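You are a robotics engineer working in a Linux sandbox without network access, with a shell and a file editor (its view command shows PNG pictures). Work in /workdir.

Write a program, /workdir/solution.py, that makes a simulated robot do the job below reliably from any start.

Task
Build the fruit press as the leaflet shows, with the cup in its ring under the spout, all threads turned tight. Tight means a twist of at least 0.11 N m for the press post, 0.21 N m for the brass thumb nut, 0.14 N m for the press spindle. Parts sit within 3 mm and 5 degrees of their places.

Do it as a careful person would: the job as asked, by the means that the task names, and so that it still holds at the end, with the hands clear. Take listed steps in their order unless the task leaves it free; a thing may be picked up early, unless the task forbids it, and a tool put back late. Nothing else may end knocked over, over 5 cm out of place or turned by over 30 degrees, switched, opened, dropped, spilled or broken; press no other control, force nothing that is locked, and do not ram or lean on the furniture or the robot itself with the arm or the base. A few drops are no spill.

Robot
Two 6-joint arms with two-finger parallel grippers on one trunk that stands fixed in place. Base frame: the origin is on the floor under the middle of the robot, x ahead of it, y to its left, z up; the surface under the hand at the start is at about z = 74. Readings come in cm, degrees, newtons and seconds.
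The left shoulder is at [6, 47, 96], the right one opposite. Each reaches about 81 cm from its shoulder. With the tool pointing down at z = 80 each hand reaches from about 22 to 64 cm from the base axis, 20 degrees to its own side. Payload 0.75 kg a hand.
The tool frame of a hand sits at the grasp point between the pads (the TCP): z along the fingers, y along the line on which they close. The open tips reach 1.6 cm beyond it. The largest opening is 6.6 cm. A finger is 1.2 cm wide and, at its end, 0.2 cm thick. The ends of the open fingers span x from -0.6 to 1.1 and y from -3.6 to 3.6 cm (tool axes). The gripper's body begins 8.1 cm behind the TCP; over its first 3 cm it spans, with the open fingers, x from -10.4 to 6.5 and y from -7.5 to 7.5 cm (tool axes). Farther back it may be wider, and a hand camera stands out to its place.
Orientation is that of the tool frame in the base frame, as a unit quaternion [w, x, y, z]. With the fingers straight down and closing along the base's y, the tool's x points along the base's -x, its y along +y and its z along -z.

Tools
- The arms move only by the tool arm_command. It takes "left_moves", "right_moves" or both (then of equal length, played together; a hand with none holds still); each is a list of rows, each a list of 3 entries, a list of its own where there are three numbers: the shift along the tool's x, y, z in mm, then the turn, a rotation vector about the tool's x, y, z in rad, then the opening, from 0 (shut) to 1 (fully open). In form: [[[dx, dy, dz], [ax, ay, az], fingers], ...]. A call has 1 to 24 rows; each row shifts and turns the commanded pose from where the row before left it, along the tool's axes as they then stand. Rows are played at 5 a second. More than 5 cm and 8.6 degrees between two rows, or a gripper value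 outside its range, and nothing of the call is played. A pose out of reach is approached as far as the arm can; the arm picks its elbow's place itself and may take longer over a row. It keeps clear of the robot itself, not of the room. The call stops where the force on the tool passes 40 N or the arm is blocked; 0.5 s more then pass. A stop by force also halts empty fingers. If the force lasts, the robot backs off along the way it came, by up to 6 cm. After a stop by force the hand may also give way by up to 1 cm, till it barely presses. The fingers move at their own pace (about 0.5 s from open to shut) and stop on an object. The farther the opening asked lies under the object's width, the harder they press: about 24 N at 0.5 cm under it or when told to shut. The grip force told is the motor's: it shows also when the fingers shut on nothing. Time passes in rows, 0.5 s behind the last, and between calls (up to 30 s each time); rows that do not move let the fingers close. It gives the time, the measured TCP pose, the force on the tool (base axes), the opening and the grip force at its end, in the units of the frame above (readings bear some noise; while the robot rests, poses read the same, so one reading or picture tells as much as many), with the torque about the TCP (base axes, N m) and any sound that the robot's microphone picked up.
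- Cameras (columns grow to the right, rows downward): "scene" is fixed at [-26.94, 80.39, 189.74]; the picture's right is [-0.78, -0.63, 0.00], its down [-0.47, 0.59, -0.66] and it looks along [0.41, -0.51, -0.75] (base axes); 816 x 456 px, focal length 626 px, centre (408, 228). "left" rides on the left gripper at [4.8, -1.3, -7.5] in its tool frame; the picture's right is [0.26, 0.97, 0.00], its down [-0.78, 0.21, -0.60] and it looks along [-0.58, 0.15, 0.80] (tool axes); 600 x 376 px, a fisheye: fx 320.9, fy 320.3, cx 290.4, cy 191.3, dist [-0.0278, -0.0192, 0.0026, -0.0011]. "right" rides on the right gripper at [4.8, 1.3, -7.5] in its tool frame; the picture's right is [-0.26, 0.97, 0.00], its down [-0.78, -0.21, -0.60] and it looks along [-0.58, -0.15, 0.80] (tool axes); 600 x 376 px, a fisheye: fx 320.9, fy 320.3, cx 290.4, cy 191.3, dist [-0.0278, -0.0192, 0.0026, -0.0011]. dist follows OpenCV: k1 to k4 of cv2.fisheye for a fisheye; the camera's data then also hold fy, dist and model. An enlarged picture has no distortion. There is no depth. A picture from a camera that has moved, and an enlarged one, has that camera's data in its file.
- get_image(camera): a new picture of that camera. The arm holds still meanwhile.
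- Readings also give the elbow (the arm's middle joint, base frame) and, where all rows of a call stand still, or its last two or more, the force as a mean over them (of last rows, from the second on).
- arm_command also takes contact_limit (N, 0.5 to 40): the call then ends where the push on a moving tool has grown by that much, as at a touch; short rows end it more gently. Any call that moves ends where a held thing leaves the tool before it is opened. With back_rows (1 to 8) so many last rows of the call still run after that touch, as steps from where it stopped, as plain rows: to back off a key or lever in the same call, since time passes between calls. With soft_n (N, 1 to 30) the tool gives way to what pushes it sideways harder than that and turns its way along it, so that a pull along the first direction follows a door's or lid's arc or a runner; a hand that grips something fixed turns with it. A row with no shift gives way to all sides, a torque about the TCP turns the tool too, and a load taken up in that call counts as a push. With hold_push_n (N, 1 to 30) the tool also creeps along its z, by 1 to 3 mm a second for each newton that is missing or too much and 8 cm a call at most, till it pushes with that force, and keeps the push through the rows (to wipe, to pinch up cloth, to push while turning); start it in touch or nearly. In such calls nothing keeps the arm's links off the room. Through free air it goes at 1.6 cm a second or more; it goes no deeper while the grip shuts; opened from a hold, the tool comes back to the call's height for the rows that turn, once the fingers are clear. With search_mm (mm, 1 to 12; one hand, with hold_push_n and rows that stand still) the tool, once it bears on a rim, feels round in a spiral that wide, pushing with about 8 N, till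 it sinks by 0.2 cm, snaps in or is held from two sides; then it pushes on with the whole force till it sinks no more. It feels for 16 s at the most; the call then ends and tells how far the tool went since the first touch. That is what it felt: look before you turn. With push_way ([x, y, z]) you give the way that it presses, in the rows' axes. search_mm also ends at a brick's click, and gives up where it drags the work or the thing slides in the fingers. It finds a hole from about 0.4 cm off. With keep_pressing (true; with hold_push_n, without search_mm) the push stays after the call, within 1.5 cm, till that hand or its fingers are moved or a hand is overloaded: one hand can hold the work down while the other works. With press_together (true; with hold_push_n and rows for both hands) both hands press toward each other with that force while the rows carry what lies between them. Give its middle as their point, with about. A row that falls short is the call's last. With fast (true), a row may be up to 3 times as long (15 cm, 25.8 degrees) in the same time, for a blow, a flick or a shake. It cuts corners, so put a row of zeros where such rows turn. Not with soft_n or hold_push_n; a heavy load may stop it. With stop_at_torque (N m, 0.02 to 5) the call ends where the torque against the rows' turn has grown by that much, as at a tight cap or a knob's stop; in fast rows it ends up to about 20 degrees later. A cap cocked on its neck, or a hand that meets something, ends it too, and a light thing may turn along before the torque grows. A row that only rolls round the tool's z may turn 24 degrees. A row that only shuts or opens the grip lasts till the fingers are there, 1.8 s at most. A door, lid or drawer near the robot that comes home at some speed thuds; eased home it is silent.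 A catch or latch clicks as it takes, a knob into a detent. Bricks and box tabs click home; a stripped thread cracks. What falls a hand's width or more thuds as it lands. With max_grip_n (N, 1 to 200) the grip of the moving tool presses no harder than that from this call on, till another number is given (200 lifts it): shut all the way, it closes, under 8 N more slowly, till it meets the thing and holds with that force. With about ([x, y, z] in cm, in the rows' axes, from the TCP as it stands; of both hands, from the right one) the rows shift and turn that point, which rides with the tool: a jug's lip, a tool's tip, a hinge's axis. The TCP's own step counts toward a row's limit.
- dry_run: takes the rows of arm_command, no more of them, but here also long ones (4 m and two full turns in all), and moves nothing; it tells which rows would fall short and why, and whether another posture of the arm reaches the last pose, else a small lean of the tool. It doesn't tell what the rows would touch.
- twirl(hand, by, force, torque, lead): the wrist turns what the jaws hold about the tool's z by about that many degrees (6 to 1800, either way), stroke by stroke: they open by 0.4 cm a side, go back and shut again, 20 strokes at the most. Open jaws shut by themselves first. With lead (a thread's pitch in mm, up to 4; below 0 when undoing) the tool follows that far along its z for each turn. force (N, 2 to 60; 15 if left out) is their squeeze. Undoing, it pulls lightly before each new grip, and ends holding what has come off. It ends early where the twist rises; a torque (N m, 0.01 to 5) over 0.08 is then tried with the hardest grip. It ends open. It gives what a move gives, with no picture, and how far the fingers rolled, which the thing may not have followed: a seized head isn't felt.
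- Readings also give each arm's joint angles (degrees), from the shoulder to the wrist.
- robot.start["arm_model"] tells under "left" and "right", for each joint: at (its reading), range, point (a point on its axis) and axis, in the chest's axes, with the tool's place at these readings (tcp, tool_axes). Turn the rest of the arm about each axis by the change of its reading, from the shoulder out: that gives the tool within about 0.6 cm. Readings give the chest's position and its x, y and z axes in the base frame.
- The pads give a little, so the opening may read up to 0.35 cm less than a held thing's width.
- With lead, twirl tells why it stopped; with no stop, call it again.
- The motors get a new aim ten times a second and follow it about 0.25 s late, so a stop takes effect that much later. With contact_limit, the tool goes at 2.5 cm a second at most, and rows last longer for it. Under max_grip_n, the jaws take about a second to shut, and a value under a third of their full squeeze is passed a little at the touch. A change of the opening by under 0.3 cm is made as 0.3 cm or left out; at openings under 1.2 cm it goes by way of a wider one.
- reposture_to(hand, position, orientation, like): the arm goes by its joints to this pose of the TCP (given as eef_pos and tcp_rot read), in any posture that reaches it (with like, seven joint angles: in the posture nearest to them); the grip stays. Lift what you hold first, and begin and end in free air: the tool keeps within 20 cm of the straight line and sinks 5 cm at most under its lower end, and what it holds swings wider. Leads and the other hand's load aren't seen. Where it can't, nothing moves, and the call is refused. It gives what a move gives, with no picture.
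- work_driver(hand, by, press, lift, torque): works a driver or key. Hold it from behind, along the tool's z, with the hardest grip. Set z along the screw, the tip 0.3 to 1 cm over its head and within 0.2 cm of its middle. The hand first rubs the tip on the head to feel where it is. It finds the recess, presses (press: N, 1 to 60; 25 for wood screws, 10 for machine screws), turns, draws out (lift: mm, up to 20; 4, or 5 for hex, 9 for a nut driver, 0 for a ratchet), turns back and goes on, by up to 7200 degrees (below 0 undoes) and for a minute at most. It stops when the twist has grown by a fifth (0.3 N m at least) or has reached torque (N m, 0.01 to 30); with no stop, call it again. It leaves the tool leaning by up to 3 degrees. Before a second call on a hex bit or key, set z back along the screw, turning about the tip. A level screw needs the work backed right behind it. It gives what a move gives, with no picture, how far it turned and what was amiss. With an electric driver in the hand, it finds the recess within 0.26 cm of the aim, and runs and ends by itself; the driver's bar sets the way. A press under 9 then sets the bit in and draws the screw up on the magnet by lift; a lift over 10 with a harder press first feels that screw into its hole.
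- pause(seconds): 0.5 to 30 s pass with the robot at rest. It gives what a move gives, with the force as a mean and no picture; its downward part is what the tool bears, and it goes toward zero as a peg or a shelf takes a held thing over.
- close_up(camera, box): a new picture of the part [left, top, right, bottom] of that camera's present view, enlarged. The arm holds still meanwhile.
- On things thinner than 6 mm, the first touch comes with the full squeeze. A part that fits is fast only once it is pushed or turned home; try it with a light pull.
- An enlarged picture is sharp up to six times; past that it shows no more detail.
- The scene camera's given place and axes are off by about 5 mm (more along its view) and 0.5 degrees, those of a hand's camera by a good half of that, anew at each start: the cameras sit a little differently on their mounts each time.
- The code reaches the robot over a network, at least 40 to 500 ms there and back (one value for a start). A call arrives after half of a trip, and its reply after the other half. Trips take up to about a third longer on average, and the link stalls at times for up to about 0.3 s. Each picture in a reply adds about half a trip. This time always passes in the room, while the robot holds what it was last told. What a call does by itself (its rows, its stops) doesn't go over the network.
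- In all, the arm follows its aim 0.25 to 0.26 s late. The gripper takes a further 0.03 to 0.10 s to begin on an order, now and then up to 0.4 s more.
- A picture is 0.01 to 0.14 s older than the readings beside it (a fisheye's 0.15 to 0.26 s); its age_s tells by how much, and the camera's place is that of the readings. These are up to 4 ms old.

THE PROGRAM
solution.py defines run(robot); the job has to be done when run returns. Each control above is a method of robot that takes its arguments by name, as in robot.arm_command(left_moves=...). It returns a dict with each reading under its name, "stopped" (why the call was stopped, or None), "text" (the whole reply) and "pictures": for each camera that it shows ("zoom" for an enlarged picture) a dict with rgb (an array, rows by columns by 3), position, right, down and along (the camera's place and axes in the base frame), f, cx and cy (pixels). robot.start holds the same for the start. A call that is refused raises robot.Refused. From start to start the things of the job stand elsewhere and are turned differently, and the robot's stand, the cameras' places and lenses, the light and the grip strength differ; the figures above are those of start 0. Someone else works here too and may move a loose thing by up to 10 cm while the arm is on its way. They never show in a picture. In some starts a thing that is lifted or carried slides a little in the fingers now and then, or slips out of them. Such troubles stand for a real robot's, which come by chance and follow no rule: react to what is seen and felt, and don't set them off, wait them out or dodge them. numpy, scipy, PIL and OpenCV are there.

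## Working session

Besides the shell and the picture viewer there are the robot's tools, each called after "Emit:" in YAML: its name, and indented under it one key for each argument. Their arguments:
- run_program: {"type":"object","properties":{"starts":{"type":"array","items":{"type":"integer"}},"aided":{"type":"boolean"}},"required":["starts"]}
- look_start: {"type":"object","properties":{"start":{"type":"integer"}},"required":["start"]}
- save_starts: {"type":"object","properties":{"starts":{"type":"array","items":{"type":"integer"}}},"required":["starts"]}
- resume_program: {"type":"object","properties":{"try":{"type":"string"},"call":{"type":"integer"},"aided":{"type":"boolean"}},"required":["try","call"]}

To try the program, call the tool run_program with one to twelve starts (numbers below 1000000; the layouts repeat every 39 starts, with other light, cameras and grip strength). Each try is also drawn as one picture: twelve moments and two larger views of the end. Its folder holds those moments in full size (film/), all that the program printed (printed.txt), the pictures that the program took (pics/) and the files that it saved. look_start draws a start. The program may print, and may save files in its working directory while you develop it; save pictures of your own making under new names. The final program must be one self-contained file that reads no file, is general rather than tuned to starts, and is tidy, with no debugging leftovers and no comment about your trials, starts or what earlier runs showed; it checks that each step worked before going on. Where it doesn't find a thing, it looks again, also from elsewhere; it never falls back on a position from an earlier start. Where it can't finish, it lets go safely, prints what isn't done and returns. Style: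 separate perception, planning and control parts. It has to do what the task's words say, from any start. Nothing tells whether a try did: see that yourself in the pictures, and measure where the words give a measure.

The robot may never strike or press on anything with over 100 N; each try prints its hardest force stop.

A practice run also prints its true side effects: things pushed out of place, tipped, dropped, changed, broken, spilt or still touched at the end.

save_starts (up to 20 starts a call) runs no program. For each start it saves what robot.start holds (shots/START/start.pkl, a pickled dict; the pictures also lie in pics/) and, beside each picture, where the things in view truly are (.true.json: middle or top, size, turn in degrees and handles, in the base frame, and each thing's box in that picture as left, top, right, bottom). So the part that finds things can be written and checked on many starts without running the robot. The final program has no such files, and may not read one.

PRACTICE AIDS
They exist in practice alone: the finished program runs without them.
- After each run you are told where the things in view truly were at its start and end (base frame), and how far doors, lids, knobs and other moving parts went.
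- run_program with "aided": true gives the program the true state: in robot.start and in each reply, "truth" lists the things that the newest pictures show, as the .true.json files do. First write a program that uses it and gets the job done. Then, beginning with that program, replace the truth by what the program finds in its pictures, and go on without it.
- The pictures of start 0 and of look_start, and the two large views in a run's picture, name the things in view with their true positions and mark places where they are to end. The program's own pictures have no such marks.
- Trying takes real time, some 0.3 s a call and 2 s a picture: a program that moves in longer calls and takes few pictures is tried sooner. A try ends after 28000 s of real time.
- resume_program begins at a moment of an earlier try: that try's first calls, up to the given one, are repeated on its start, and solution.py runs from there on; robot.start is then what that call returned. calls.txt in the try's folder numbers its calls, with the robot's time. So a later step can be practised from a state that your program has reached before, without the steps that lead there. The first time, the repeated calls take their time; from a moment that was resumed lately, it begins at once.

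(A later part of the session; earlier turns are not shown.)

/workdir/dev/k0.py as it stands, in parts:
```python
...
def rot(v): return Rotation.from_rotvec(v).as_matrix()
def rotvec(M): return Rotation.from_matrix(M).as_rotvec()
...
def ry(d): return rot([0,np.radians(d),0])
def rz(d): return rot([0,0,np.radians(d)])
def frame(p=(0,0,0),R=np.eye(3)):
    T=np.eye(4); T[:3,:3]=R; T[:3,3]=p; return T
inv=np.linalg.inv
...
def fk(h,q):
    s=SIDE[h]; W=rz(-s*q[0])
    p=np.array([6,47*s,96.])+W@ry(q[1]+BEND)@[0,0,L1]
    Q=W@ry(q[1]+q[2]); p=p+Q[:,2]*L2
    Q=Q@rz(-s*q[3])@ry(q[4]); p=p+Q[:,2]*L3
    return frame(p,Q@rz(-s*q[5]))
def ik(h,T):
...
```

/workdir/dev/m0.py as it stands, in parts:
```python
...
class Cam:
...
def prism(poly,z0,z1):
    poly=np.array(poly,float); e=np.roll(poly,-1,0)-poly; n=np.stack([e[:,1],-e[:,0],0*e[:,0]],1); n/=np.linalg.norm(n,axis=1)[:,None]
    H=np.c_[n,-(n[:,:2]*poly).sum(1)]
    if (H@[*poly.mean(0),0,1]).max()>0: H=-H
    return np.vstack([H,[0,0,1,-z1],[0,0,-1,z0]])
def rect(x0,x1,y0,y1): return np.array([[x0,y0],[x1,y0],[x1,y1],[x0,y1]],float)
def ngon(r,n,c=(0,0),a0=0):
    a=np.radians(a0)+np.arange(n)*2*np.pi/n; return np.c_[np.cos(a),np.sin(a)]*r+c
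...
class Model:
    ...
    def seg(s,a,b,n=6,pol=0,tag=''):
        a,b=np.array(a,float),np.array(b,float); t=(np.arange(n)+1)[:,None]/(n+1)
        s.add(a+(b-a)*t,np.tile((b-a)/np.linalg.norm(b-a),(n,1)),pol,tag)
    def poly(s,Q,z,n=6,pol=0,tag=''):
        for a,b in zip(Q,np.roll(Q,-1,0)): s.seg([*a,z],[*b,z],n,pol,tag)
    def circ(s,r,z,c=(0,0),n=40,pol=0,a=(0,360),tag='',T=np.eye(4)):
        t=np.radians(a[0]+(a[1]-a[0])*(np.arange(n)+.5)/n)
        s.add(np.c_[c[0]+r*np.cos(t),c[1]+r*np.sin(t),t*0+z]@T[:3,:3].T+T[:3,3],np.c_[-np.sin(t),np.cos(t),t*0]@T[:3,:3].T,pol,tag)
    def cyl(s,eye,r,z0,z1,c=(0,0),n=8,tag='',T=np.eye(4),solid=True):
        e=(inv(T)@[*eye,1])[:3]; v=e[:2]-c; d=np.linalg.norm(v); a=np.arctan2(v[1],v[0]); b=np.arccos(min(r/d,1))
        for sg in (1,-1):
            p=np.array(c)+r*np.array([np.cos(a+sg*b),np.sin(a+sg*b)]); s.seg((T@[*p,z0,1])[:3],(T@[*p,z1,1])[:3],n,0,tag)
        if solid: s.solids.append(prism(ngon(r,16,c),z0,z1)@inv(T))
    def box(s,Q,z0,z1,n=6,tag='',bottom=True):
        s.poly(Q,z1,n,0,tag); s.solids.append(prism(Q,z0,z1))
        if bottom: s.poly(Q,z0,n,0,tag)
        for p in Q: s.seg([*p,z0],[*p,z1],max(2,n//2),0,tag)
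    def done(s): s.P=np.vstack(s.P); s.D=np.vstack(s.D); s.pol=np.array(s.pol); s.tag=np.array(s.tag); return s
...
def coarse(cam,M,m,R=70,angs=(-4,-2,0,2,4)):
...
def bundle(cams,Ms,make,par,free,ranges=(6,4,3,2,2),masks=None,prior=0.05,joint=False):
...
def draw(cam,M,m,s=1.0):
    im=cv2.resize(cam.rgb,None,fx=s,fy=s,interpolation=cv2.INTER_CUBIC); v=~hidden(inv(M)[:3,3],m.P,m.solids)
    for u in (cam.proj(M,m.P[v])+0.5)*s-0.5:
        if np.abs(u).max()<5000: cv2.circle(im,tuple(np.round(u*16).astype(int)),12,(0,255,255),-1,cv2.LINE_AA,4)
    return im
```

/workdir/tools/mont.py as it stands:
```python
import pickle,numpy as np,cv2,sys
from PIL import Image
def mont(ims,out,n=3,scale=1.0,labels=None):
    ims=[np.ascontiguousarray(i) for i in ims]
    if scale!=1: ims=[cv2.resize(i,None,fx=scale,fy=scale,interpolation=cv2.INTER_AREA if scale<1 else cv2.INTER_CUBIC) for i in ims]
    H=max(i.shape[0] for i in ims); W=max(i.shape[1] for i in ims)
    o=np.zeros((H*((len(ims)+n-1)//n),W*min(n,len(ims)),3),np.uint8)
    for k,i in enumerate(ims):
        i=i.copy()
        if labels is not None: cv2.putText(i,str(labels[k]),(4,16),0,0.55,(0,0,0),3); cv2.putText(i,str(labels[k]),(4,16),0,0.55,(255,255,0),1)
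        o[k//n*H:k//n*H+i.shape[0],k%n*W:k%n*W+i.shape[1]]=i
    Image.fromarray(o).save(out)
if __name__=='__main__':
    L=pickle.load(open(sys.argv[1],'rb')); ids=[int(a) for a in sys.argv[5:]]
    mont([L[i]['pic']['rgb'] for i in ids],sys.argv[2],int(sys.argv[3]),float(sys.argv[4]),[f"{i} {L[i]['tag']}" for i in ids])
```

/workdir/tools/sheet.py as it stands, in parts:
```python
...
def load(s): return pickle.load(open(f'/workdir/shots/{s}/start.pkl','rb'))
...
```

View /workdir/view/a.png

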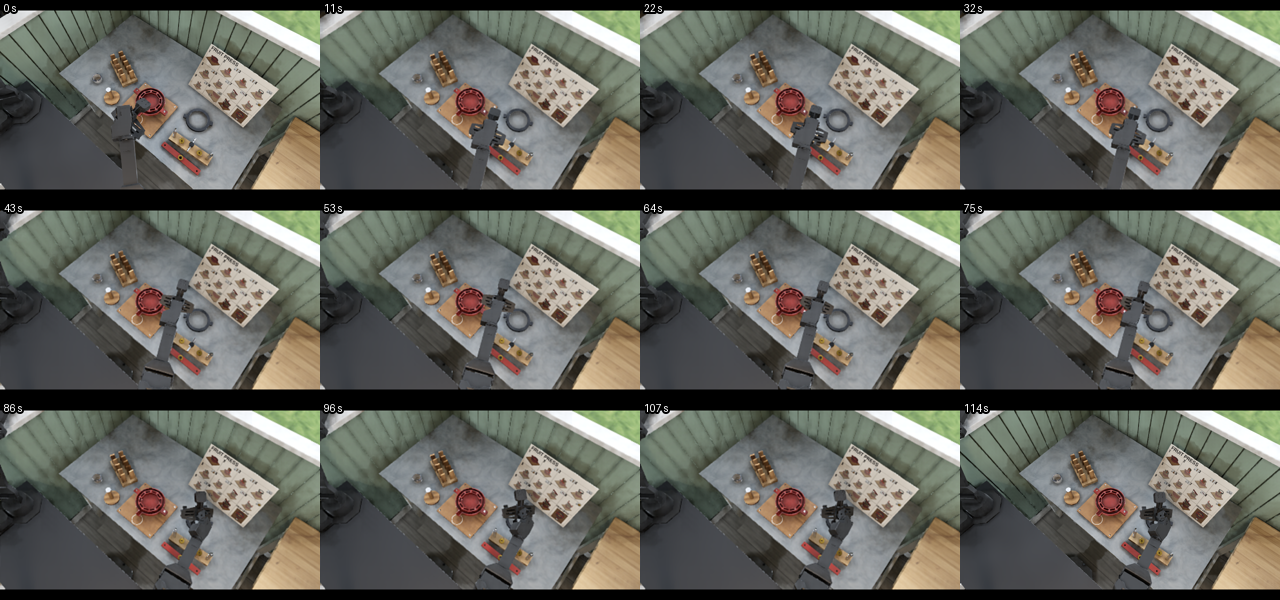

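```bash
cd /workdir/dev
cat > t3.py <<'E'
from m0 import *
np.set_printoptions(suppress=True,linewidth=220,precision=2)
log=pickle.load(open('/workdir/runs/007_start11/log.pkl','rb'))
for h,rg in (('left',range(0,39)),('left',range(78,117,2)),('right',range(39,78,2))):
    print(h,log[rg[0]][h]['qc'])
    for i in rg:
        l=log[i][h]; q=ik(h,l['T']); print(i,l['qc']-log[rg[0]][h]['qc'],'err',q-l['qc'],l['F'])
E
python3 t3.py
```

```text
left [26.57  4.83 95.57 -0.   79.6   1.57]
0 [0. 0. 0. 0. 0. 0.] err [ 0.02 -0.72  0.05  0.17 -0.08  0.5 ] [-0.4, -0.5, 1.3]
1 [ 0.08 -0.12  0.5   0.3  -0.3   0.3 ] err [-0.05 -0.46 -0.17  0.09  0.21  0.18] [0.3, 0.0, 0.2]
2 [ 0.16 -0.24  1.    0.6  -0.6   0.6 ] err [-0.11 -0.34 -0.14 -0.18  0.09 -0.11] [1.6, -1.0, 1.6]
3 [ 0.24 -0.36  1.5   0.9  -0.9   0.9 ] err [-0.16 -0.2  -0.42  0.29  0.32 -0.28] [0.3, 0.0, 1.3]
4 [ 0.32 -0.48  2.    1.2  -1.2   1.2 ] err [-0.18 -0.13 -0.29  0.05  0.26 -0.32] [0.6, -0.3, 1.6]
5 [ 0.4 -0.6  2.5  1.5 -1.5  1.5] err [-0.01  0.03 -0.17  0.07  0.16  0.03] [1.6, -1.1, 1.1]
6 [ 0.48 -0.72  3.    1.8  -1.8   1.8 ] err [-0.05  0.17 -0.37 -0.08  0.21 -0.28] [2.2, -0.5, 0.8]
7 [ 0.4 -0.6  2.5  1.5 -1.5  1.5] err [ 0.03  0.04  0.17  0.22 -0.11  0.03] [0.4, 0.1, -1.0]
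8 [ 0.32 -0.48  2.    1.2  -1.2   1.2 ] err [ 0.01 -0.09  0.19  0.28  0.14  0.17] [-2.5, 0.7, -2.0]
9 [ 0.24 -0.36  1.5   0.9  -0.9   0.9 ] err [-0.04 -0.24  0.43  0.55  0.03 -0.12] [-2.7, -0.1, -1.0]
10 [ 0.16 -0.24  1.    0.6  -0.6   0.6 ] err [ 0.01 -0.32  0.66  0.34 -0.15  0.14] [-1.5, 0.9, -1.4]
11 [ 0.08 -0.12  0.5   0.3  -0.3   0.3 ] err [ 0.04 -0.35  0.38  0.18 -0.11  0.24] [-2.1, 1.9, -0.8]
12 [0. 0. 0. 0. 0. 0.] err [ 0.03 -0.36  0.42  0.48 -0.07  0.34] [-3.2, 1.5, -0.7]
13 [-0.08  0.12 -0.5  -0.3   0.3  -0.3 ] err [-0.04 -0.34  0.37  0.55  0.1   0.06] [-1.9, 1.2, -1.4]
14 [-0.16  0.24 -1.   -0.6   0.6  -0.6 ] err [-0.03 -0.36  0.39  0.46  0.04 -0.11] [-2.8, 1.6, -1.0]
15 [-0.24  0.36 -1.5  -0.9   0.9  -0.9 ] err [-0.05 -0.37  0.44  0.37 -0.06  0.16] [-2.7, 0.9, -1.1]
16 [-0.32  0.48 -2.   -1.2   1.2  -1.2 ] err [-0.05 -0.3   0.42  0.44  0.03  0.08] [-3.2, 1.5, -1.5]
17 [-0.24  0.36 -1.5  -0.9   0.9  -0.9 ] err [-0.06 -0.25 -0.02  0.06 -0.01 -0.15] [0.1, -0.6, 0.4]
18 [-0.16  0.24 -1.   -0.6   0.6  -0.6 ] err [-0.12 -0.16 -0.23 -0.07  0.23  0.03] [2.0, 0.0, 1.3]
19 [-0.08  0.12 -0.5  -0.3   0.3  -0.3 ] err [-0.16  0.03 -0.3   0.13  0.15 -0.2 ] [1.1, -0.9, 1.0]
20 [0. 0. 0. 0. 0. 0.] err [-0.21  0.11 -0.3   0.03  0.3  -0.17] [1.0, -0.3, 1.2]
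21 [ 0.08 -0.12  0.5   0.3  -0.3   0.3 ] err [-0.2   0.2  -0.33  0.27  0.38 -0.23] [2.3, -0.5, 1.9]
22 [ 0.16 -0.24  1.    0.6  -0.6   0.6 ] err [-0.29  0.32 -0.07  0.22 -0.02 -0.26] [1.8, -1.0, 0.6]
23 [ 0.24 -0.36  1.5   0.9  -0.9   0.9 ] err [-0.13  0.45 -0.07  0.21 -0.07 -0.14] [1.7, -0.5, 0.3]
24 [ 0.32 -0.48  2.    1.2  -1.2   1.2 ] err [-0.08  0.63 -0.06  0.15  0.06  0.1 ] [2.5, -1.1, 0.8]
25 [ 0.32 -0.48  2.    1.2  -1.2   1.2 ] err [-0.1   0.53  0.07  0.23 -0.11  0.06] [2.8, -1.3, 0.0]
26 [ 0.32 -0.48  2.    1.2  -1.2   1.2 ] err [-0.1   0.52  0.09  0.23 -0.11  0.07] [2.3, -0.2, 0.7]
27 [ 0.08 -0.12  0.5   0.3  -0.3   0.3 ] err [ 0.13  0.2   0.51  0.33 -0.24  0.19] [-1.8, 1.3, -1.5]
28 [-0.16  0.24 -1.   -0.6   0.6  -0.6 ] err [ 0.1  -0.19  0.55  0.46 -0.28  0.27] [-3.2, 0.8, -0.8]
29 [-0.4  0.6 -2.5 -1.5  1.5 -1.5] err [ 0.08 -0.28  0.45  0.44 -0.23  0.44] [-2.0, 1.6, -0.6]
30 [-0.16  0.24 -1.   -0.6   0.6  -0.6 ] err [-0.1   0.15 -0.01 -0.02 -0.07  0.04] [1.7, -1.1, 1.3]
31 [ 0.08 -0.12  0.5   0.3  -0.3   0.3 ] err [-0.13  0.52 -0.36  0.04  0.14 -0.24] [2.2, -0.1, 1.1]
32 [ 0.32 -0.48  2.    1.2  -1.2   1.2 ] err [-0.24  0.85 -0.32  0.14  0.11 -0.3 ] [3.3, -2.3, -0.4]
33 [-0.16  0.24 -1.   -0.6   0.6  -0.6 ] err [ 0.    0.1   0.56  0.51 -0.36  0.16] [-2.0, 0.9, -0.9]
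34 [ 0.32 -0.48  2.    1.2  -1.2   1.2 ] err [-0.19  0.79 -0.31 -0.11  0.1  -0.08] [2.8, -1.0, 0.5]
35 [-0.16  0.24 -1.   -0.6   0.6  -0.6 ] err [ 0.08  0.11  0.47  0.37 -0.36  0.26] [-2.1, 1.5, -1.3]
36 [ 0.32 -0.48  2.    1.2  -1.2   1.2 ] err [-0.23  0.79 -0.26  0.12  0.   -0.17] [3.0, -2.3, 0.8]
37 [ 0.32 -0.48  2.    1.2  -1.2   1.2 ] err [-0.19  0.77 -0.15  0.12 -0.08 -0.14] [2.6, -0.9, 0.8]
38 [ 0.32 -0.48  2.    1.2  -1.2   1.2 ] err [-0.25  0.73 -0.11  0.23 -0.12 -0.22] [3.3, -1.8, 0.7]
left [  9.89  27.02  80.19  41.47  43.46 -63.46]
78 [0. 0. 0. 0. 0. 0.] err [-0.12 -0.25 -0.05  0.18  0.24  0.26] [-0.6, 0.8, 1.0]
80 [ 0.16 -0.24  1.    0.6  -0.6   0.6 ] err [-0.11  0.07 -0.33  0.44  0.25 -0.24] [0.3, -0.1, 1.5]
82 [ 0.32 -0.48  2.    1.2  -1.2   1.2 ] err [-0.2   0.3  -0.3   0.57  0.39 -0.39] [1.3, 0.7, 0.9]
84 [ 0.48 -0.72  3.    1.8  -1.8   1.8 ] err [-0.17  0.52 -0.38  0.32  0.32 -0.02] [0.5, -0.3, -0.2]
86 [ 0.32 -0.48  2.    1.2  -1.2   1.2 ] err [ 0.01  0.32  0.37  0.59  0.02 -0.08] [-1.5, 0.6, -0.1]
88 [ 0.16 -0.24  1.    0.6  -0.6   0.6 ] err [0.19 0.04 0.48 0.17 0.02 0.59] [-2.9, 0.5, -0.1]
90 [0. 0. 0. 0. 0. 0.] err [ 0.15 -0.13  0.36  0.51  0.08  0.23] [-3.4, -0.8, 0.0]
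92 [-0.16  0.24 -1.   -0.6   0.6  -0.6 ] err [ 0.21 -0.28  0.78  0.6  -0.28  0.32] [-3.4, 0.8, -0.7]
94 [-0.32  0.48 -2.   -1.2   1.2  -1.2 ] err [ 0.09 -0.09  0.42  0.51 -0.   -0.1 ] [-4.6, 0.1, -1.0]
96 [-0.16  0.24 -1.   -0.6   0.6  -0.6 ] err [-0.01  0.16 -0.15  0.33  0.09 -0.14] [1.6, -0.6, 0.5]
98 [0. 0. 0. 0. 0. 0.] err [-0.18  0.33 -0.4   0.43  0.52 -0.47] [1.8, 0.4, 0.7]
100 [ 0.16 -0.24  1.    0.6  -0.6   0.6 ] err [-0.04  0.63 -0.25  0.06  0.29  0.34] [2.4, 0.2, 0.6]
102 [ 0.32 -0.48  2.    1.2  -1.2   1.2 ] err [-0.04  0.88  0.04  0.52  0.04 -0.1 ] [2.6, 0.1, 0.2]
104 [ 0.32 -0.48  2.    1.2  -1.2   1.2 ] err [-0.05  0.83  0.1   0.53  0.04 -0.11] [1.6, -0.2, -0.1]
106 [-0.16  0.24 -1.   -0.6   0.6  -0.6 ] err [0.13 0.09 0.52 0.48 0.09 0.24] [-3.2, -0.2, 0.2]
108 [-0.16  0.24 -1.   -0.6   0.6  -0.6 ] err [-0.13  0.25 -0.54  0.25  0.47 -0.26] [1.6, 0.0, 1.5]
110 [ 0.32 -0.48  2.    1.2  -1.2   1.2 ] err [-0.09  0.92 -0.4  -0.22  0.38  0.21] [3.2, -0.1, -0.4]
112 [ 0.32 -0.48  2.    1.2  -1.2   1.2 ] err [-0.23  0.94 -0.43  0.11  0.47 -0.15] [2.6, -0.8, 0.3]
114 [ 0.32 -0.48  2.    1.2  -1.2   1.2 ] err [-0.13  0.95 -0.58 -0.03  0.55 -0.01] [3.3, -0.5, 0.4]
116 [ 0.32 -0.48  2.    1.2  -1.2   1.2 ] err [-0.12  0.91 -0.39 -0.09  0.47  0.14] [2.6, 0.5, -0.3]
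right [25.82 25.16 75.03 -0.54 49.81  1.05]
39 [0. 0. 0. 0. 0. 0.] err [ 0.23 -0.68  1.04  0.48  0.09  0.31] [-4.0, -2.6, -0.4]
41 [ 0.16 -0.24  1.    0.6  -0.6   0.6 ] err [ 0.01 -0.38 -0.01  0.29  0.44 -0.07] [0.6, 1.3, 1.4]
43 [ 0.32 -0.48  2.    1.2  -1.2   1.2 ] err [-0.12 -0.17 -0.09  0.4   0.33 -0.23] [2.0, 1.4, 2.0]
45 [ 0.48 -0.72  3.    1.8  -1.8   1.8 ] err [-0.17  0.12  0.25  0.58 -0.22 -0.13] [3.1, 2.0, 1.4]
47 [ 0.32 -0.48  2.    1.2  -1.2   1.2 ] err [ 0.03 -0.1   0.96  1.02 -0.5   0.11] [-3.2, -1.4, -2.2]
49 [ 0.16 -0.24  1.    0.6  -0.6   0.6 ] err [ 0.03 -0.34  0.81  1.2  -0.13 -0.21] [-2.2, -0.7, -0.5]
51 [0. 0. 0. 0. 0. 0.] err [-0.02 -0.46  0.74  0.95 -0.14 -0.43] [-4.6, -1.5, -1.3]
53 [-0.16  0.24 -1.   -0.6   0.6  -0.6 ] err [ 0.04 -0.41  0.74  0.92 -0.1   0.11] [-3.7, -1.7, -1.3]
55 [-0.32  0.48 -2.   -1.2   1.2  -1.2 ] err [ 0.02 -0.44  0.83  0.71 -0.28 -0.13] [-4.0, -1.8, -1.2]
57 [-0.16  0.24 -1.   -0.6   0.6  -0.6 ] err [-0.18 -0.14 -0.15  0.82  0.09 -0.58] [0.7, 0.7, 0.9]
59 [0. 0. 0. 0. 0. 0.] err [-0.25  0.11 -0.16  0.69  0.14 -0.29] [1.9, 0.4, 1.0]
61 [ 0.16 -0.24  1.    0.6  -0.6   0.6 ] err [-0.27  0.34 -0.45  0.54  0.25 -0.09] [2.6, 0.9, 0.4]
63 [ 0.32 -0.48  2.    1.2  -1.2   1.2 ] err [-0.3   0.56 -0.13  0.62  0.19 -0.26] [2.9, 0.8, 1.0]
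65 [ 0.32 -0.48  2.    1.2  -1.2   1.2 ] err [-0.27  0.53 -0.02  0.74  0.09 -0.29] [2.7, 1.5, -0.3]
67 [-0.16  0.24 -1.   -0.6   0.6  -0.6 ] err [-0.01 -0.23  1.1   1.03 -0.67 -0.24] [-2.9, -1.4, -1.3]
69 [-0.16  0.24 -1.   -0.6   0.6  -0.6 ] err [-0.32  0.02 -0.45  0.48  0.44 -0.44] [1.2, 1.3, 2.0]
71 [ 0.32 -0.48  2.    1.2  -1.2   1.2 ] err [-0.28  0.66 -0.04  0.68  0.01 -0.51] [3.4, 1.3, 0.5]
73 [ 0.32 -0.48  2.    1.2  -1.2   1.2 ] err [-0.33  0.66 -0.13  0.6   0.14 -0.63] [4.3, 2.2, 0.3]
75 [ 0.32 -0.48  2.    1.2  -1.2   1.2 ] err [-0.25  0.62 -0.21  0.42  0.15 -0.6 ] [3.7, 1.2, 0.2]
77 [ 0.32 -0.48  2.    1.2  -1.2   1.2 ] err [-0.24  0.63 -0.16  0.59  0.19 -0.67] [2.9, 0.5, 1.1]
```

```bash
cd /workdir/dev; export OMP_NUM_THREADS=1 OPENBLAS_NUM_THREADS=1
cat > m_parts.py <<'E'
from m0 import *
import m_base
np.set_printoptions(suppress=True,linewidth=200,precision=3)
L=pickle.load(open('/workdir/runs/006_start34/log.pkl','rb'))
def stave(p,eye):
    globals().update(p); m=Model()
    for i in range(5):
        for j in (-1,1):
            c=np.array([(i-2)*px,j*py]); Q=rect(-t,t,-w,w)+c
            m.poly(rect(-t+ch,t-ch,-w+ch,w-ch)+c,top,3,0,'top'); m.poly(Q,top-cz,3,0,'sh')
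            for q in Q: m.seg([*q,h],[*q,top-cz],6,0,'v')
            m.solids.append(prism(Q,0,top-cz)); m.solids.append(prism(rect(-t+ch,t-ch,-w+ch,w-ch)+c,0,top))
            m.poly(rect(-st,st,-sw,sw)+c,h,3,0,'slot')
    m.box(rect(-a,a,-b,b),0,h,12,'rack')
    return m.done()
def ram(p,eye):
    globals().update(p); m=Model()
    m.circ(R,h,n=50); m.circ(R,0,n=40); m.cyl(eye,R,0,h,n=2); m.cyl(eye,r,h,zc,n=14); m.circ(r,h,n=10)
    m.circ(rc,zc,n=14); m.circ(rt,top,n=20); m.cyl(eye,rc,zc,top-.05,n=1); return m.done()
def cup(p,eye):
    globals().update(p); m=Model()
    m.circ(R,0,n=30); m.cyl(eye,R,0,zb,n=5,solid=False); m.circ(Rt,top,n=40);m.circ(Ri,top,n=40); m.circ(Rt,zb,n=30)
    for k in range(16): m.solids.append(prism(np.vstack([ngon(Ri+.06,16)[[k,(k+1)%16]],ngon(R,16)[[(k+1)%16,k]]]),0,top))
    return m.done()
def hoop(p,eye):
    globals().update(p); m=Model()
    m.circ(R,top,n=70); m.circ(R,0,n=60); m.circ(Ri,top,n=60); m.circ(Ri,zf,n=60)
    for k in range(24):
        m.solids.append(prism(np.vstack([ngon(Ri+.06,24)[[k,(k+1)%24]],ngon(R,24)[[(k+1)%24,k]]]),zf,top))
        m.solids.append(prism(np.vstack([ngon(6.7,24)[[k,(k+1)%24]],ngon(R,24)[[(k+1)%24,k]]]),0,top))
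    for s in (1,-1): m.box(rect(-ew,ew,s*(R-.1),s*ey),e0,e1,4)
    return m.done()
def yoke(p,eye):
    globals().update(p); m=Model()
    m.box(rect(-l,l,-w,w),0,h,16)
    for s in (1,-1): m.circ(rh,h,(s*hx,0),12)
    m.circ(rb,top,n=24); m.circ(rb,h,n=20); m.circ(ri,top,n=16); m.cyl(eye,rb,h,top,n=1); return m.done()
def rack(p,eye):
    globals().update(p); m=Model()
    m.box(rect(-l,l,-w,w),0,h,14); m.circ(rh,h,n=12)
    for s in (1,-1):
        c=np.array([s*px,0]); m.cyl(eye,r,h,zs,c,12); m.circ(r,h,c,10); m.circ(r,zs,c,12); m.cyl(eye,rs,zs,top-.1,c,4); m.circ(rt,top,c,10)
        c=np.array([s*nx,0]); m.circ(rn,zn,c,24); m.circ(rn,h,c,16); m.circ(rnh,zn,c,10); m.cyl(eye,rn,h,zn,c,2)
    return m.done()
def spindle(p,eye):
    globals().update(p); m=Model()
    m.cyl(eye,r,0.2,z0,n=16); m.circ(r-.1,0,n=10); m.cyl(eye,R,z0+.2,z1-.2,n=6); m.circ(R-ch,z0,n=16); m.circ(R-ch,z1,n=16)
    T=frame([0,0,zb],ry(90))
    for s in (1,-1): m.cyl(eye,rb,min(s*R,s*l),max(s*R,s*l),n=8,T=T); m.circ(rb-.05,s*l,n=8,T=T)
    return m.done()
JOBS={'stave':(stave,dict(px=4.2,py=2.8,t=.5,w=1.45,ch=.15,cz=.15,top=10.6,h=2.6,st=.6,sw=1.55,a=10.4,b=5.3),['px','top'],frame([42.1,44,74],rz(-92)),range(17,25)),
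'ram':(ram,dict(R=4.9,h=1.2,r=1.1,zc=10.9,rc=1.2,rt=1.15,top=11.2),['top'],frame([27.9,40.1,74]),range(21,25)),
'cup':(cup,dict(R=2.7,Rt=2.77,Ri=2.5,zb=3.1,top=3.4),['top'],frame([39.2,63.2,74]),range(25,29)),
'hoop':(hoop,dict(R=7.15,Ri=5.4,top=1.6,zf=1.3,ew=1.0,ey=8.8,e0=0,e1=1.6),['R'],frame([51.4,-10.1,74],rz(174)),[29,30,31,32,40]),
'yoke':(yoke,dict(l=12.4,w=1.5,h=1.6,rh=.5,hx=10.85,rb=1.4,ri=.75,top=2.0),['l'],frame([24.8,-15.2,74],rz(-84)),range(33,41)),
'rack':(rack,dict(l=12.6,w=2.2,h=2.8,rh=.75,px=9.7,r=.9,zs=14.2,rs=.4,rt=.33,top=16.6,nx=4.85,rn=1.5,zn=4.3,rnh=.4),['top'],frame([33.2,-15.7,74],rz(-91)),range(33,41)),
}
if __name__=='__main__':
    for name in sys.argv[1:]:
        make,par,fixed,B,ids=JOBS[name]
        cams=[Cam(L[i]['pic']) for i in ids]; Ms=[]
        for c in cams:
            M=inv(c.T)@B; Ms.append(coarse(c,M,make(par,inv(M)[:3,3]),R=70))
        _,Ms,st,_=bundle(cams,Ms,make,par,[],(10,8,6,4,3),prior=0.5)
        med=np.array([np.median(abs(r)) for t,r in st]); print(med)
        par,Ms,st,sd=bundle(cams,Ms,make,par,[k for k in par if k not in fixed],(8,6,5,4,3,2,2),prior=0.5)
        print(name,{k:round(float(v),3) for k,v in par.items()}); print([ (len(r),round(float(np.median(abs(r))),2)) for t,r in st])
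        pickle.dump((par,Ms,st),open(f'fit_{name}.pkl','wb'))
        mont([draw(c,M,make(par,inv(M)[:3,3])) for c,M in zip(cams,Ms)],f'/workdir/view/{name}.png',4,0.75)
E
(python3 m_parts.py stave ram cup & python3 m_parts.py hoop yoke rack; wait)
```

```text
[0.203 0.256 0.174 0.217 0.232 0.361 0.225 0.272]
stave {'px': 4.2, 'py': 2.8, 't': 0.502, 'w': 1.452, 'ch': 0.148, 'cz': 0.155, 'top': 10.6, 'h': 2.58, 'st': 0.646, 'sw': 1.621, 'a': 10.76, 'b': 5.301}
[(491, 0.13), (458, 0.17), (418, 0.12), (445, 0.14), (416, 0.15), (209, 0.15), (367, 0.14), (179, 0.14)]
[0.621 0.601 0.724 0.649]
ram {'R': 4.908, 'h': 1.115, 'r': 1.193, 'zc': 10.857, 'rc': 1.287, 'rt': 1.308, 'top': 11.2}
[(95, 0.59), (102, 0.59), (111, 0.42), (111, 0.54)]
[0.378 0.346 0.57  0.778]
cup {'R': 3.022, 'Rt': 3.162, 'Ri': 2.861, 'zb': 3.139, 'top': 3.4}
[(129, 0.18), (128, 0.15), (127, 0.2), (125, 0.23)]
[0.66  0.824 0.536 0.944 0.584]
hoop {'R': 7.15, 'Ri': 5.414, 'top': 1.667, 'zf': 1.663, 'ew': 1.135, 'ey': 8.775, 'e0': 0.407, 'e1': 1.453}
[(220, 0.55), (200, 0.45), (200, 0.5), (223, 0.37), (185, 0.29)]
[0.322 0.34  0.358 0.266 0.22  0.381 0.259 0.15 ]
yoke {'l': 12.4, 'w': 1.501, 'h': 1.535, 'rh': 0.438, 'hx': 10.818, 'rb': 1.402, 'ri': 0.797, 'top': 1.983}
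[(162, 0.16), (175, 0.26), (175, 0.28), (145, 0.11), (176, 0.12), (134, 0.28), (164, 0.18), (119, 0.08)]
[0.931 0.981 1.347 0.731 1.104 0.932 1.168 0.763]
rack {'l': 12.533, 'w': 2.437, 'h': 2.78, 'rh': 0.716, 'px': 9.926, 'r': 0.856, 'zs': 14.105, 'rs': 0.374, 'rt': 0.285, 'top': 16.6, 'nx': 5.048, 'rn': 1.467, 'zn': 4.249, 'rnh': 0.394}
[(201, 0.64), (213, 0.4), (150, 0.53), (197, 0.43), (206, 0.87), (215, 0.5), (198, 0.6), (187, 0.5)]
```

```bash
cd /workdir; python3 - <<'E'
from PIL import Image
import numpy as np
a=[np.array(Image.open(f'view/{n}.png'))[:450] for n in ('ram','hoop')]+[np.array(Image.open('view/rack.png'))[450:900]]
Image.fromarray(np.vstack(a)).save('view/a.png')
E
```

```text
(no output)
```

View /workdir/view/a.png

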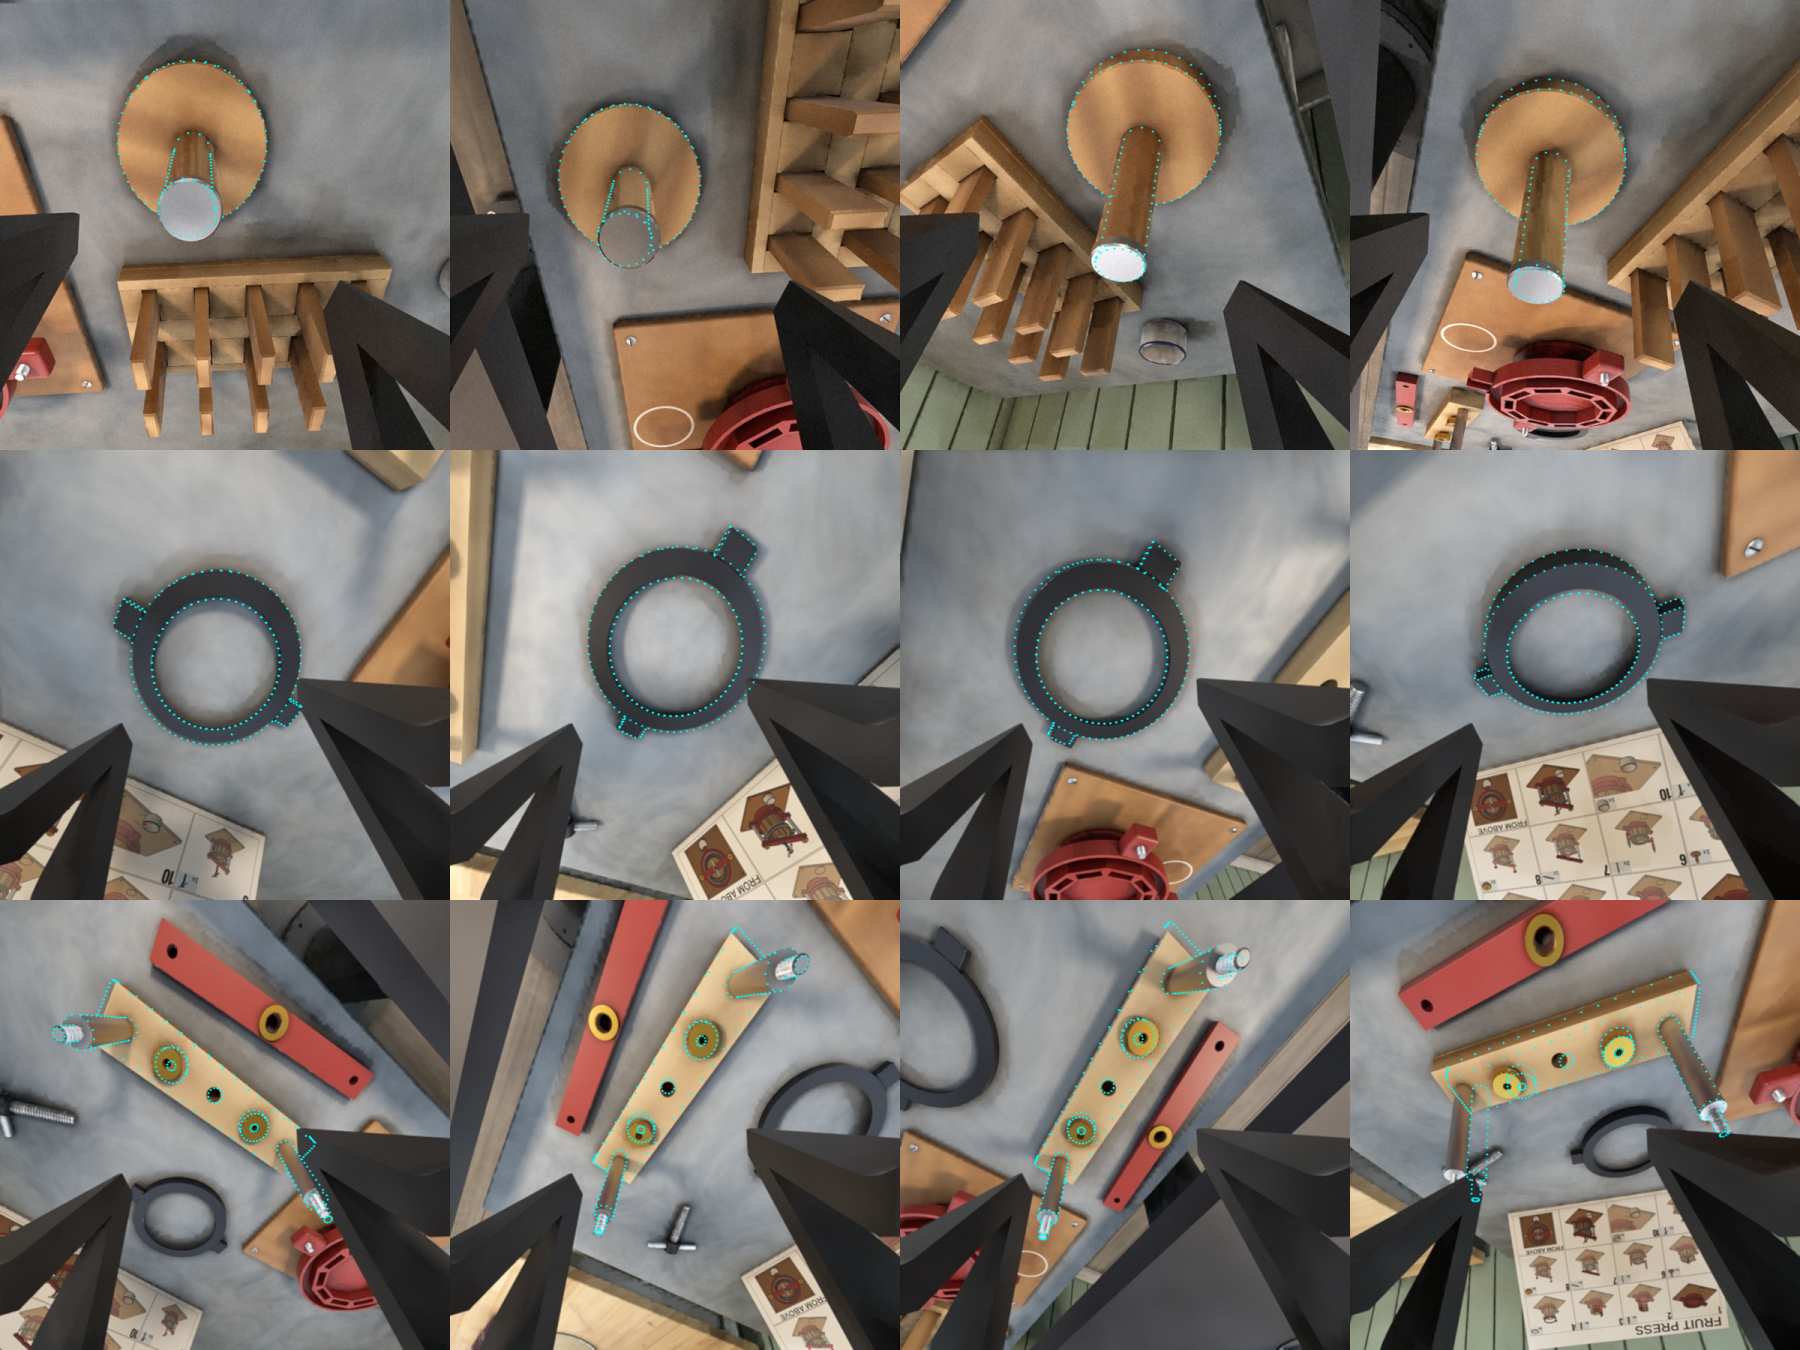

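```bash
cd /workdir/dev; export OMP_NUM_THREADS=1 OPENBLAS_NUM_THREADS=1; cat > t4.py <<'E'
from m_base import *
import m_base
g=float(sys.argv[1]); off=float(sys.argv[2])
np.set_printoptions(suppress=True,linewidth=200,precision=4)
L=pickle.load(open('/workdir/runs/006_start34/log.pkl','rb'))[:17]
par,Ms,med=pickle.load(open('Ms.pkl','rb'))
ids=[i for i in range(17) if med[i]<0.3]
cams=[Cam(L[i]['pic']) for i in ids]
for c in cams: c.im=cv2.GaussianBlur(((c.rgb/128.)**g*128/g).astype(np.float32),(0,0),0.8); c.c+=off
par,Ms,st,sd=bundle(cams,[Ms[i] for i in ids],make,par,[k for k in par if k not in ('sy','zb')],(2,2))
print(g,off,'med',np.mean([np.median(abs(r)) for t,r in st]))
mount=np.mean([inv(l['T'])@Cam(l['pic']).T for l in L],0); U,_,V=np.linalg.svd(mount[:3,:3]); mount[:3,:3]=U@V
def res2(x):
    o=[]
    for k,i in enumerate(ids):
        M=Ms[k].copy(); M[:3,3]*=x[4]
        T=frame(x[:3],rz(x[3]))@inv(M); P=fk('left',ik('left',cams[k].T@inv(mount))+x[5:11])@frame(x[11:14],rot(np.radians(x[14:17])))@mount
        D=inv(P@inv(mount))@T@inv(mount); o+=[*D[:3,3],*(np.degrees(rotvec(D[:3,:3]))*0.3)]
    return np.r_[o,x[5:]*0.01,x[3]]
r=least_squares(res2,np.r_[40,16,74,0,1,np.zeros(12)]); s=r.x[4]; print(r.x,r.fun[:-13].reshape(-1,6).std(0))
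print({k:round(float(v*s if not (k[0]=='z' or k=='spz') else 1.2+(v-1)*s),3) for k,v in par.items()})
E
(python3 t4.py 1 0 >a.txt & python3 t4.py 2.2 0; wait; cat a.txt; python3 t4.py 1.5 0 >a.txt & python3 t4.py 1.5 0.5; wait; cat a.txt)
```

```text
2.2 0.0 med 0.07885956182144228
[41.6702 15.0971 74.079   0.0001  0.99    0.9692 -0.0175  0.4453 -2.4645 -2.7447  0.3146 -0.3908  0.0683  0.6293  0.0786 -0.053  -0.3144] [0.0151 0.0213 0.0131 0.0225 0.013  0.0081]
{'Ro': 8.788, 'Ri': 8.382, 'zr': 6.99, 'ao': 6.843, 'ai': 5.053, 's0': 5.364, 's1': 6.433, 'sw': 1.494, 'zs': 7.49, 'zf': 5.651, 'bx0': -15.842, 'bx1': 10.217, 'by': 13.372, 'zb': 1.2, 'rx': -12.198, 'r0': 2.99, 'r1': 3.297, 'ly': 12.345, 'lw': 1.428, 'zl': 6.771, 'sy': 10.791, 'sr': 0.371, 'zt': 8.1, 'spx': -11.234, 'spw': 1.328, 'spi': 0.972, 'zp': 6.671, 'zbot': 4.994, 'scx0': -14.427, 'scx1': 9.06, 'scy': 11.985, 'scr': 0.41, 'zlb': 5.167, 'spz': 5.358}
1.0 0.0 med 0.11306998925283264
[41.6591 15.0916 74.0792  0.0001  0.99    0.9944 -0.0091  0.4519 -2.4796 -2.7533  0.329  -0.3874  0.0669  0.6262  0.0752 -0.0713 -0.3284] [0.0178 0.0223 0.0141 0.0242 0.0188 0.0087]
{'Ro': 8.787, 'Ri': 8.372, 'zr': 6.983, 'ao': 6.852, 'ai': 5.045, 's0': 5.379, 's1': 6.418, 'sw': 1.478, 'zs': 7.493, 'zf': 5.674, 'bx0': -15.851, 'bx1': 10.205, 'by': 13.379, 'zb': 1.2, 'rx': -12.196, 'r0': 2.983, 'r1': 3.301, 'ly': 12.332, 'lw': 1.42, 'zl': 6.763, 'sy': 10.791, 'sr': 0.38, 'zt': 8.102, 'spx': -11.232, 'spw': 1.333, 'spi': 0.96, 'zp': 6.655, 'zbot': 4.985, 'scx0': -14.426, 'scx1': 9.068, 'scy': 11.987, 'scr': 0.415, 'zlb': 5.17, 'spz': 5.359}
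1.5 0.5 med 0.09440646530128688
[41.677  15.1124 74.1131  0.0001  0.9892  0.9437 -0.0346  0.4472 -2.4601 -2.7368  0.311  -0.3958  0.0903  0.6216  0.0302 -0.1123 -0.3103] [0.0178 0.0243 0.0153 0.0243 0.0195 0.0085]
{'Ro': 8.778, 'Ri': 8.368, 'zr': 6.979, 'ao': 6.841, 'ai': 5.044, 's0': 5.367, 's1': 6.419, 'sw': 1.484, 'zs': 7.482, 'zf': 5.655, 'bx0': -15.82, 'bx1': 10.194, 'by': 13.361, 'zb': 1.2, 'rx': -12.181, 'r0': 2.983, 'r1': 3.296, 'ly': 12.316, 'lw': 1.415, 'zl': 6.791, 'sy': 10.782, 'sr': 0.376, 'zt': 8.092, 'spx': -11.218, 'spw': 1.33, 'spi': 0.964, 'zp': 6.655, 'zbot': 4.984, 'scx0': -14.41, 'scx1': 9.06, 'scy': 11.982, 'scr': 0.415, 'zlb': 5.151, 'spz': 5.353}
1.5 0.0 med 0.09264061762951317
[41.6648 15.0945 74.079   0.0001  0.9901  0.9818 -0.0125  0.4501 -2.4718 -2.7512  0.3217 -0.3887  0.0671  0.6246  0.076  -0.0613 -0.3223] [0.0163 0.0218 0.0139 0.0232 0.0156 0.008 ]
{'Ro': 8.789, 'Ri': 8.378, 'zr': 6.986, 'ao': 6.849, 'ai': 5.049, 's0': 5.372, 's1': 6.426, 'sw': 1.486, 'zs': 7.491, 'zf': 5.661, 'bx0': -15.849, 'bx1': 10.212, 'by': 13.377, 'zb': 1.2, 'rx': -12.198, 'r0': 2.987, 'r1': 3.299, 'ly': 12.338, 'lw': 1.421, 'zl': 6.769, 'sy': 10.793, 'sr': 0.376, 'zt': 8.101, 'spx': -11.235, 'spw': 1.33, 'spi': 0.965, 'zp': 6.663, 'zbot': 4.987, 'scx0': -14.428, 'scx1': 9.063, 'scy': 11.986, 'scr': 0.413, 'zlb': 5.162, 'spz': 5.356}
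```

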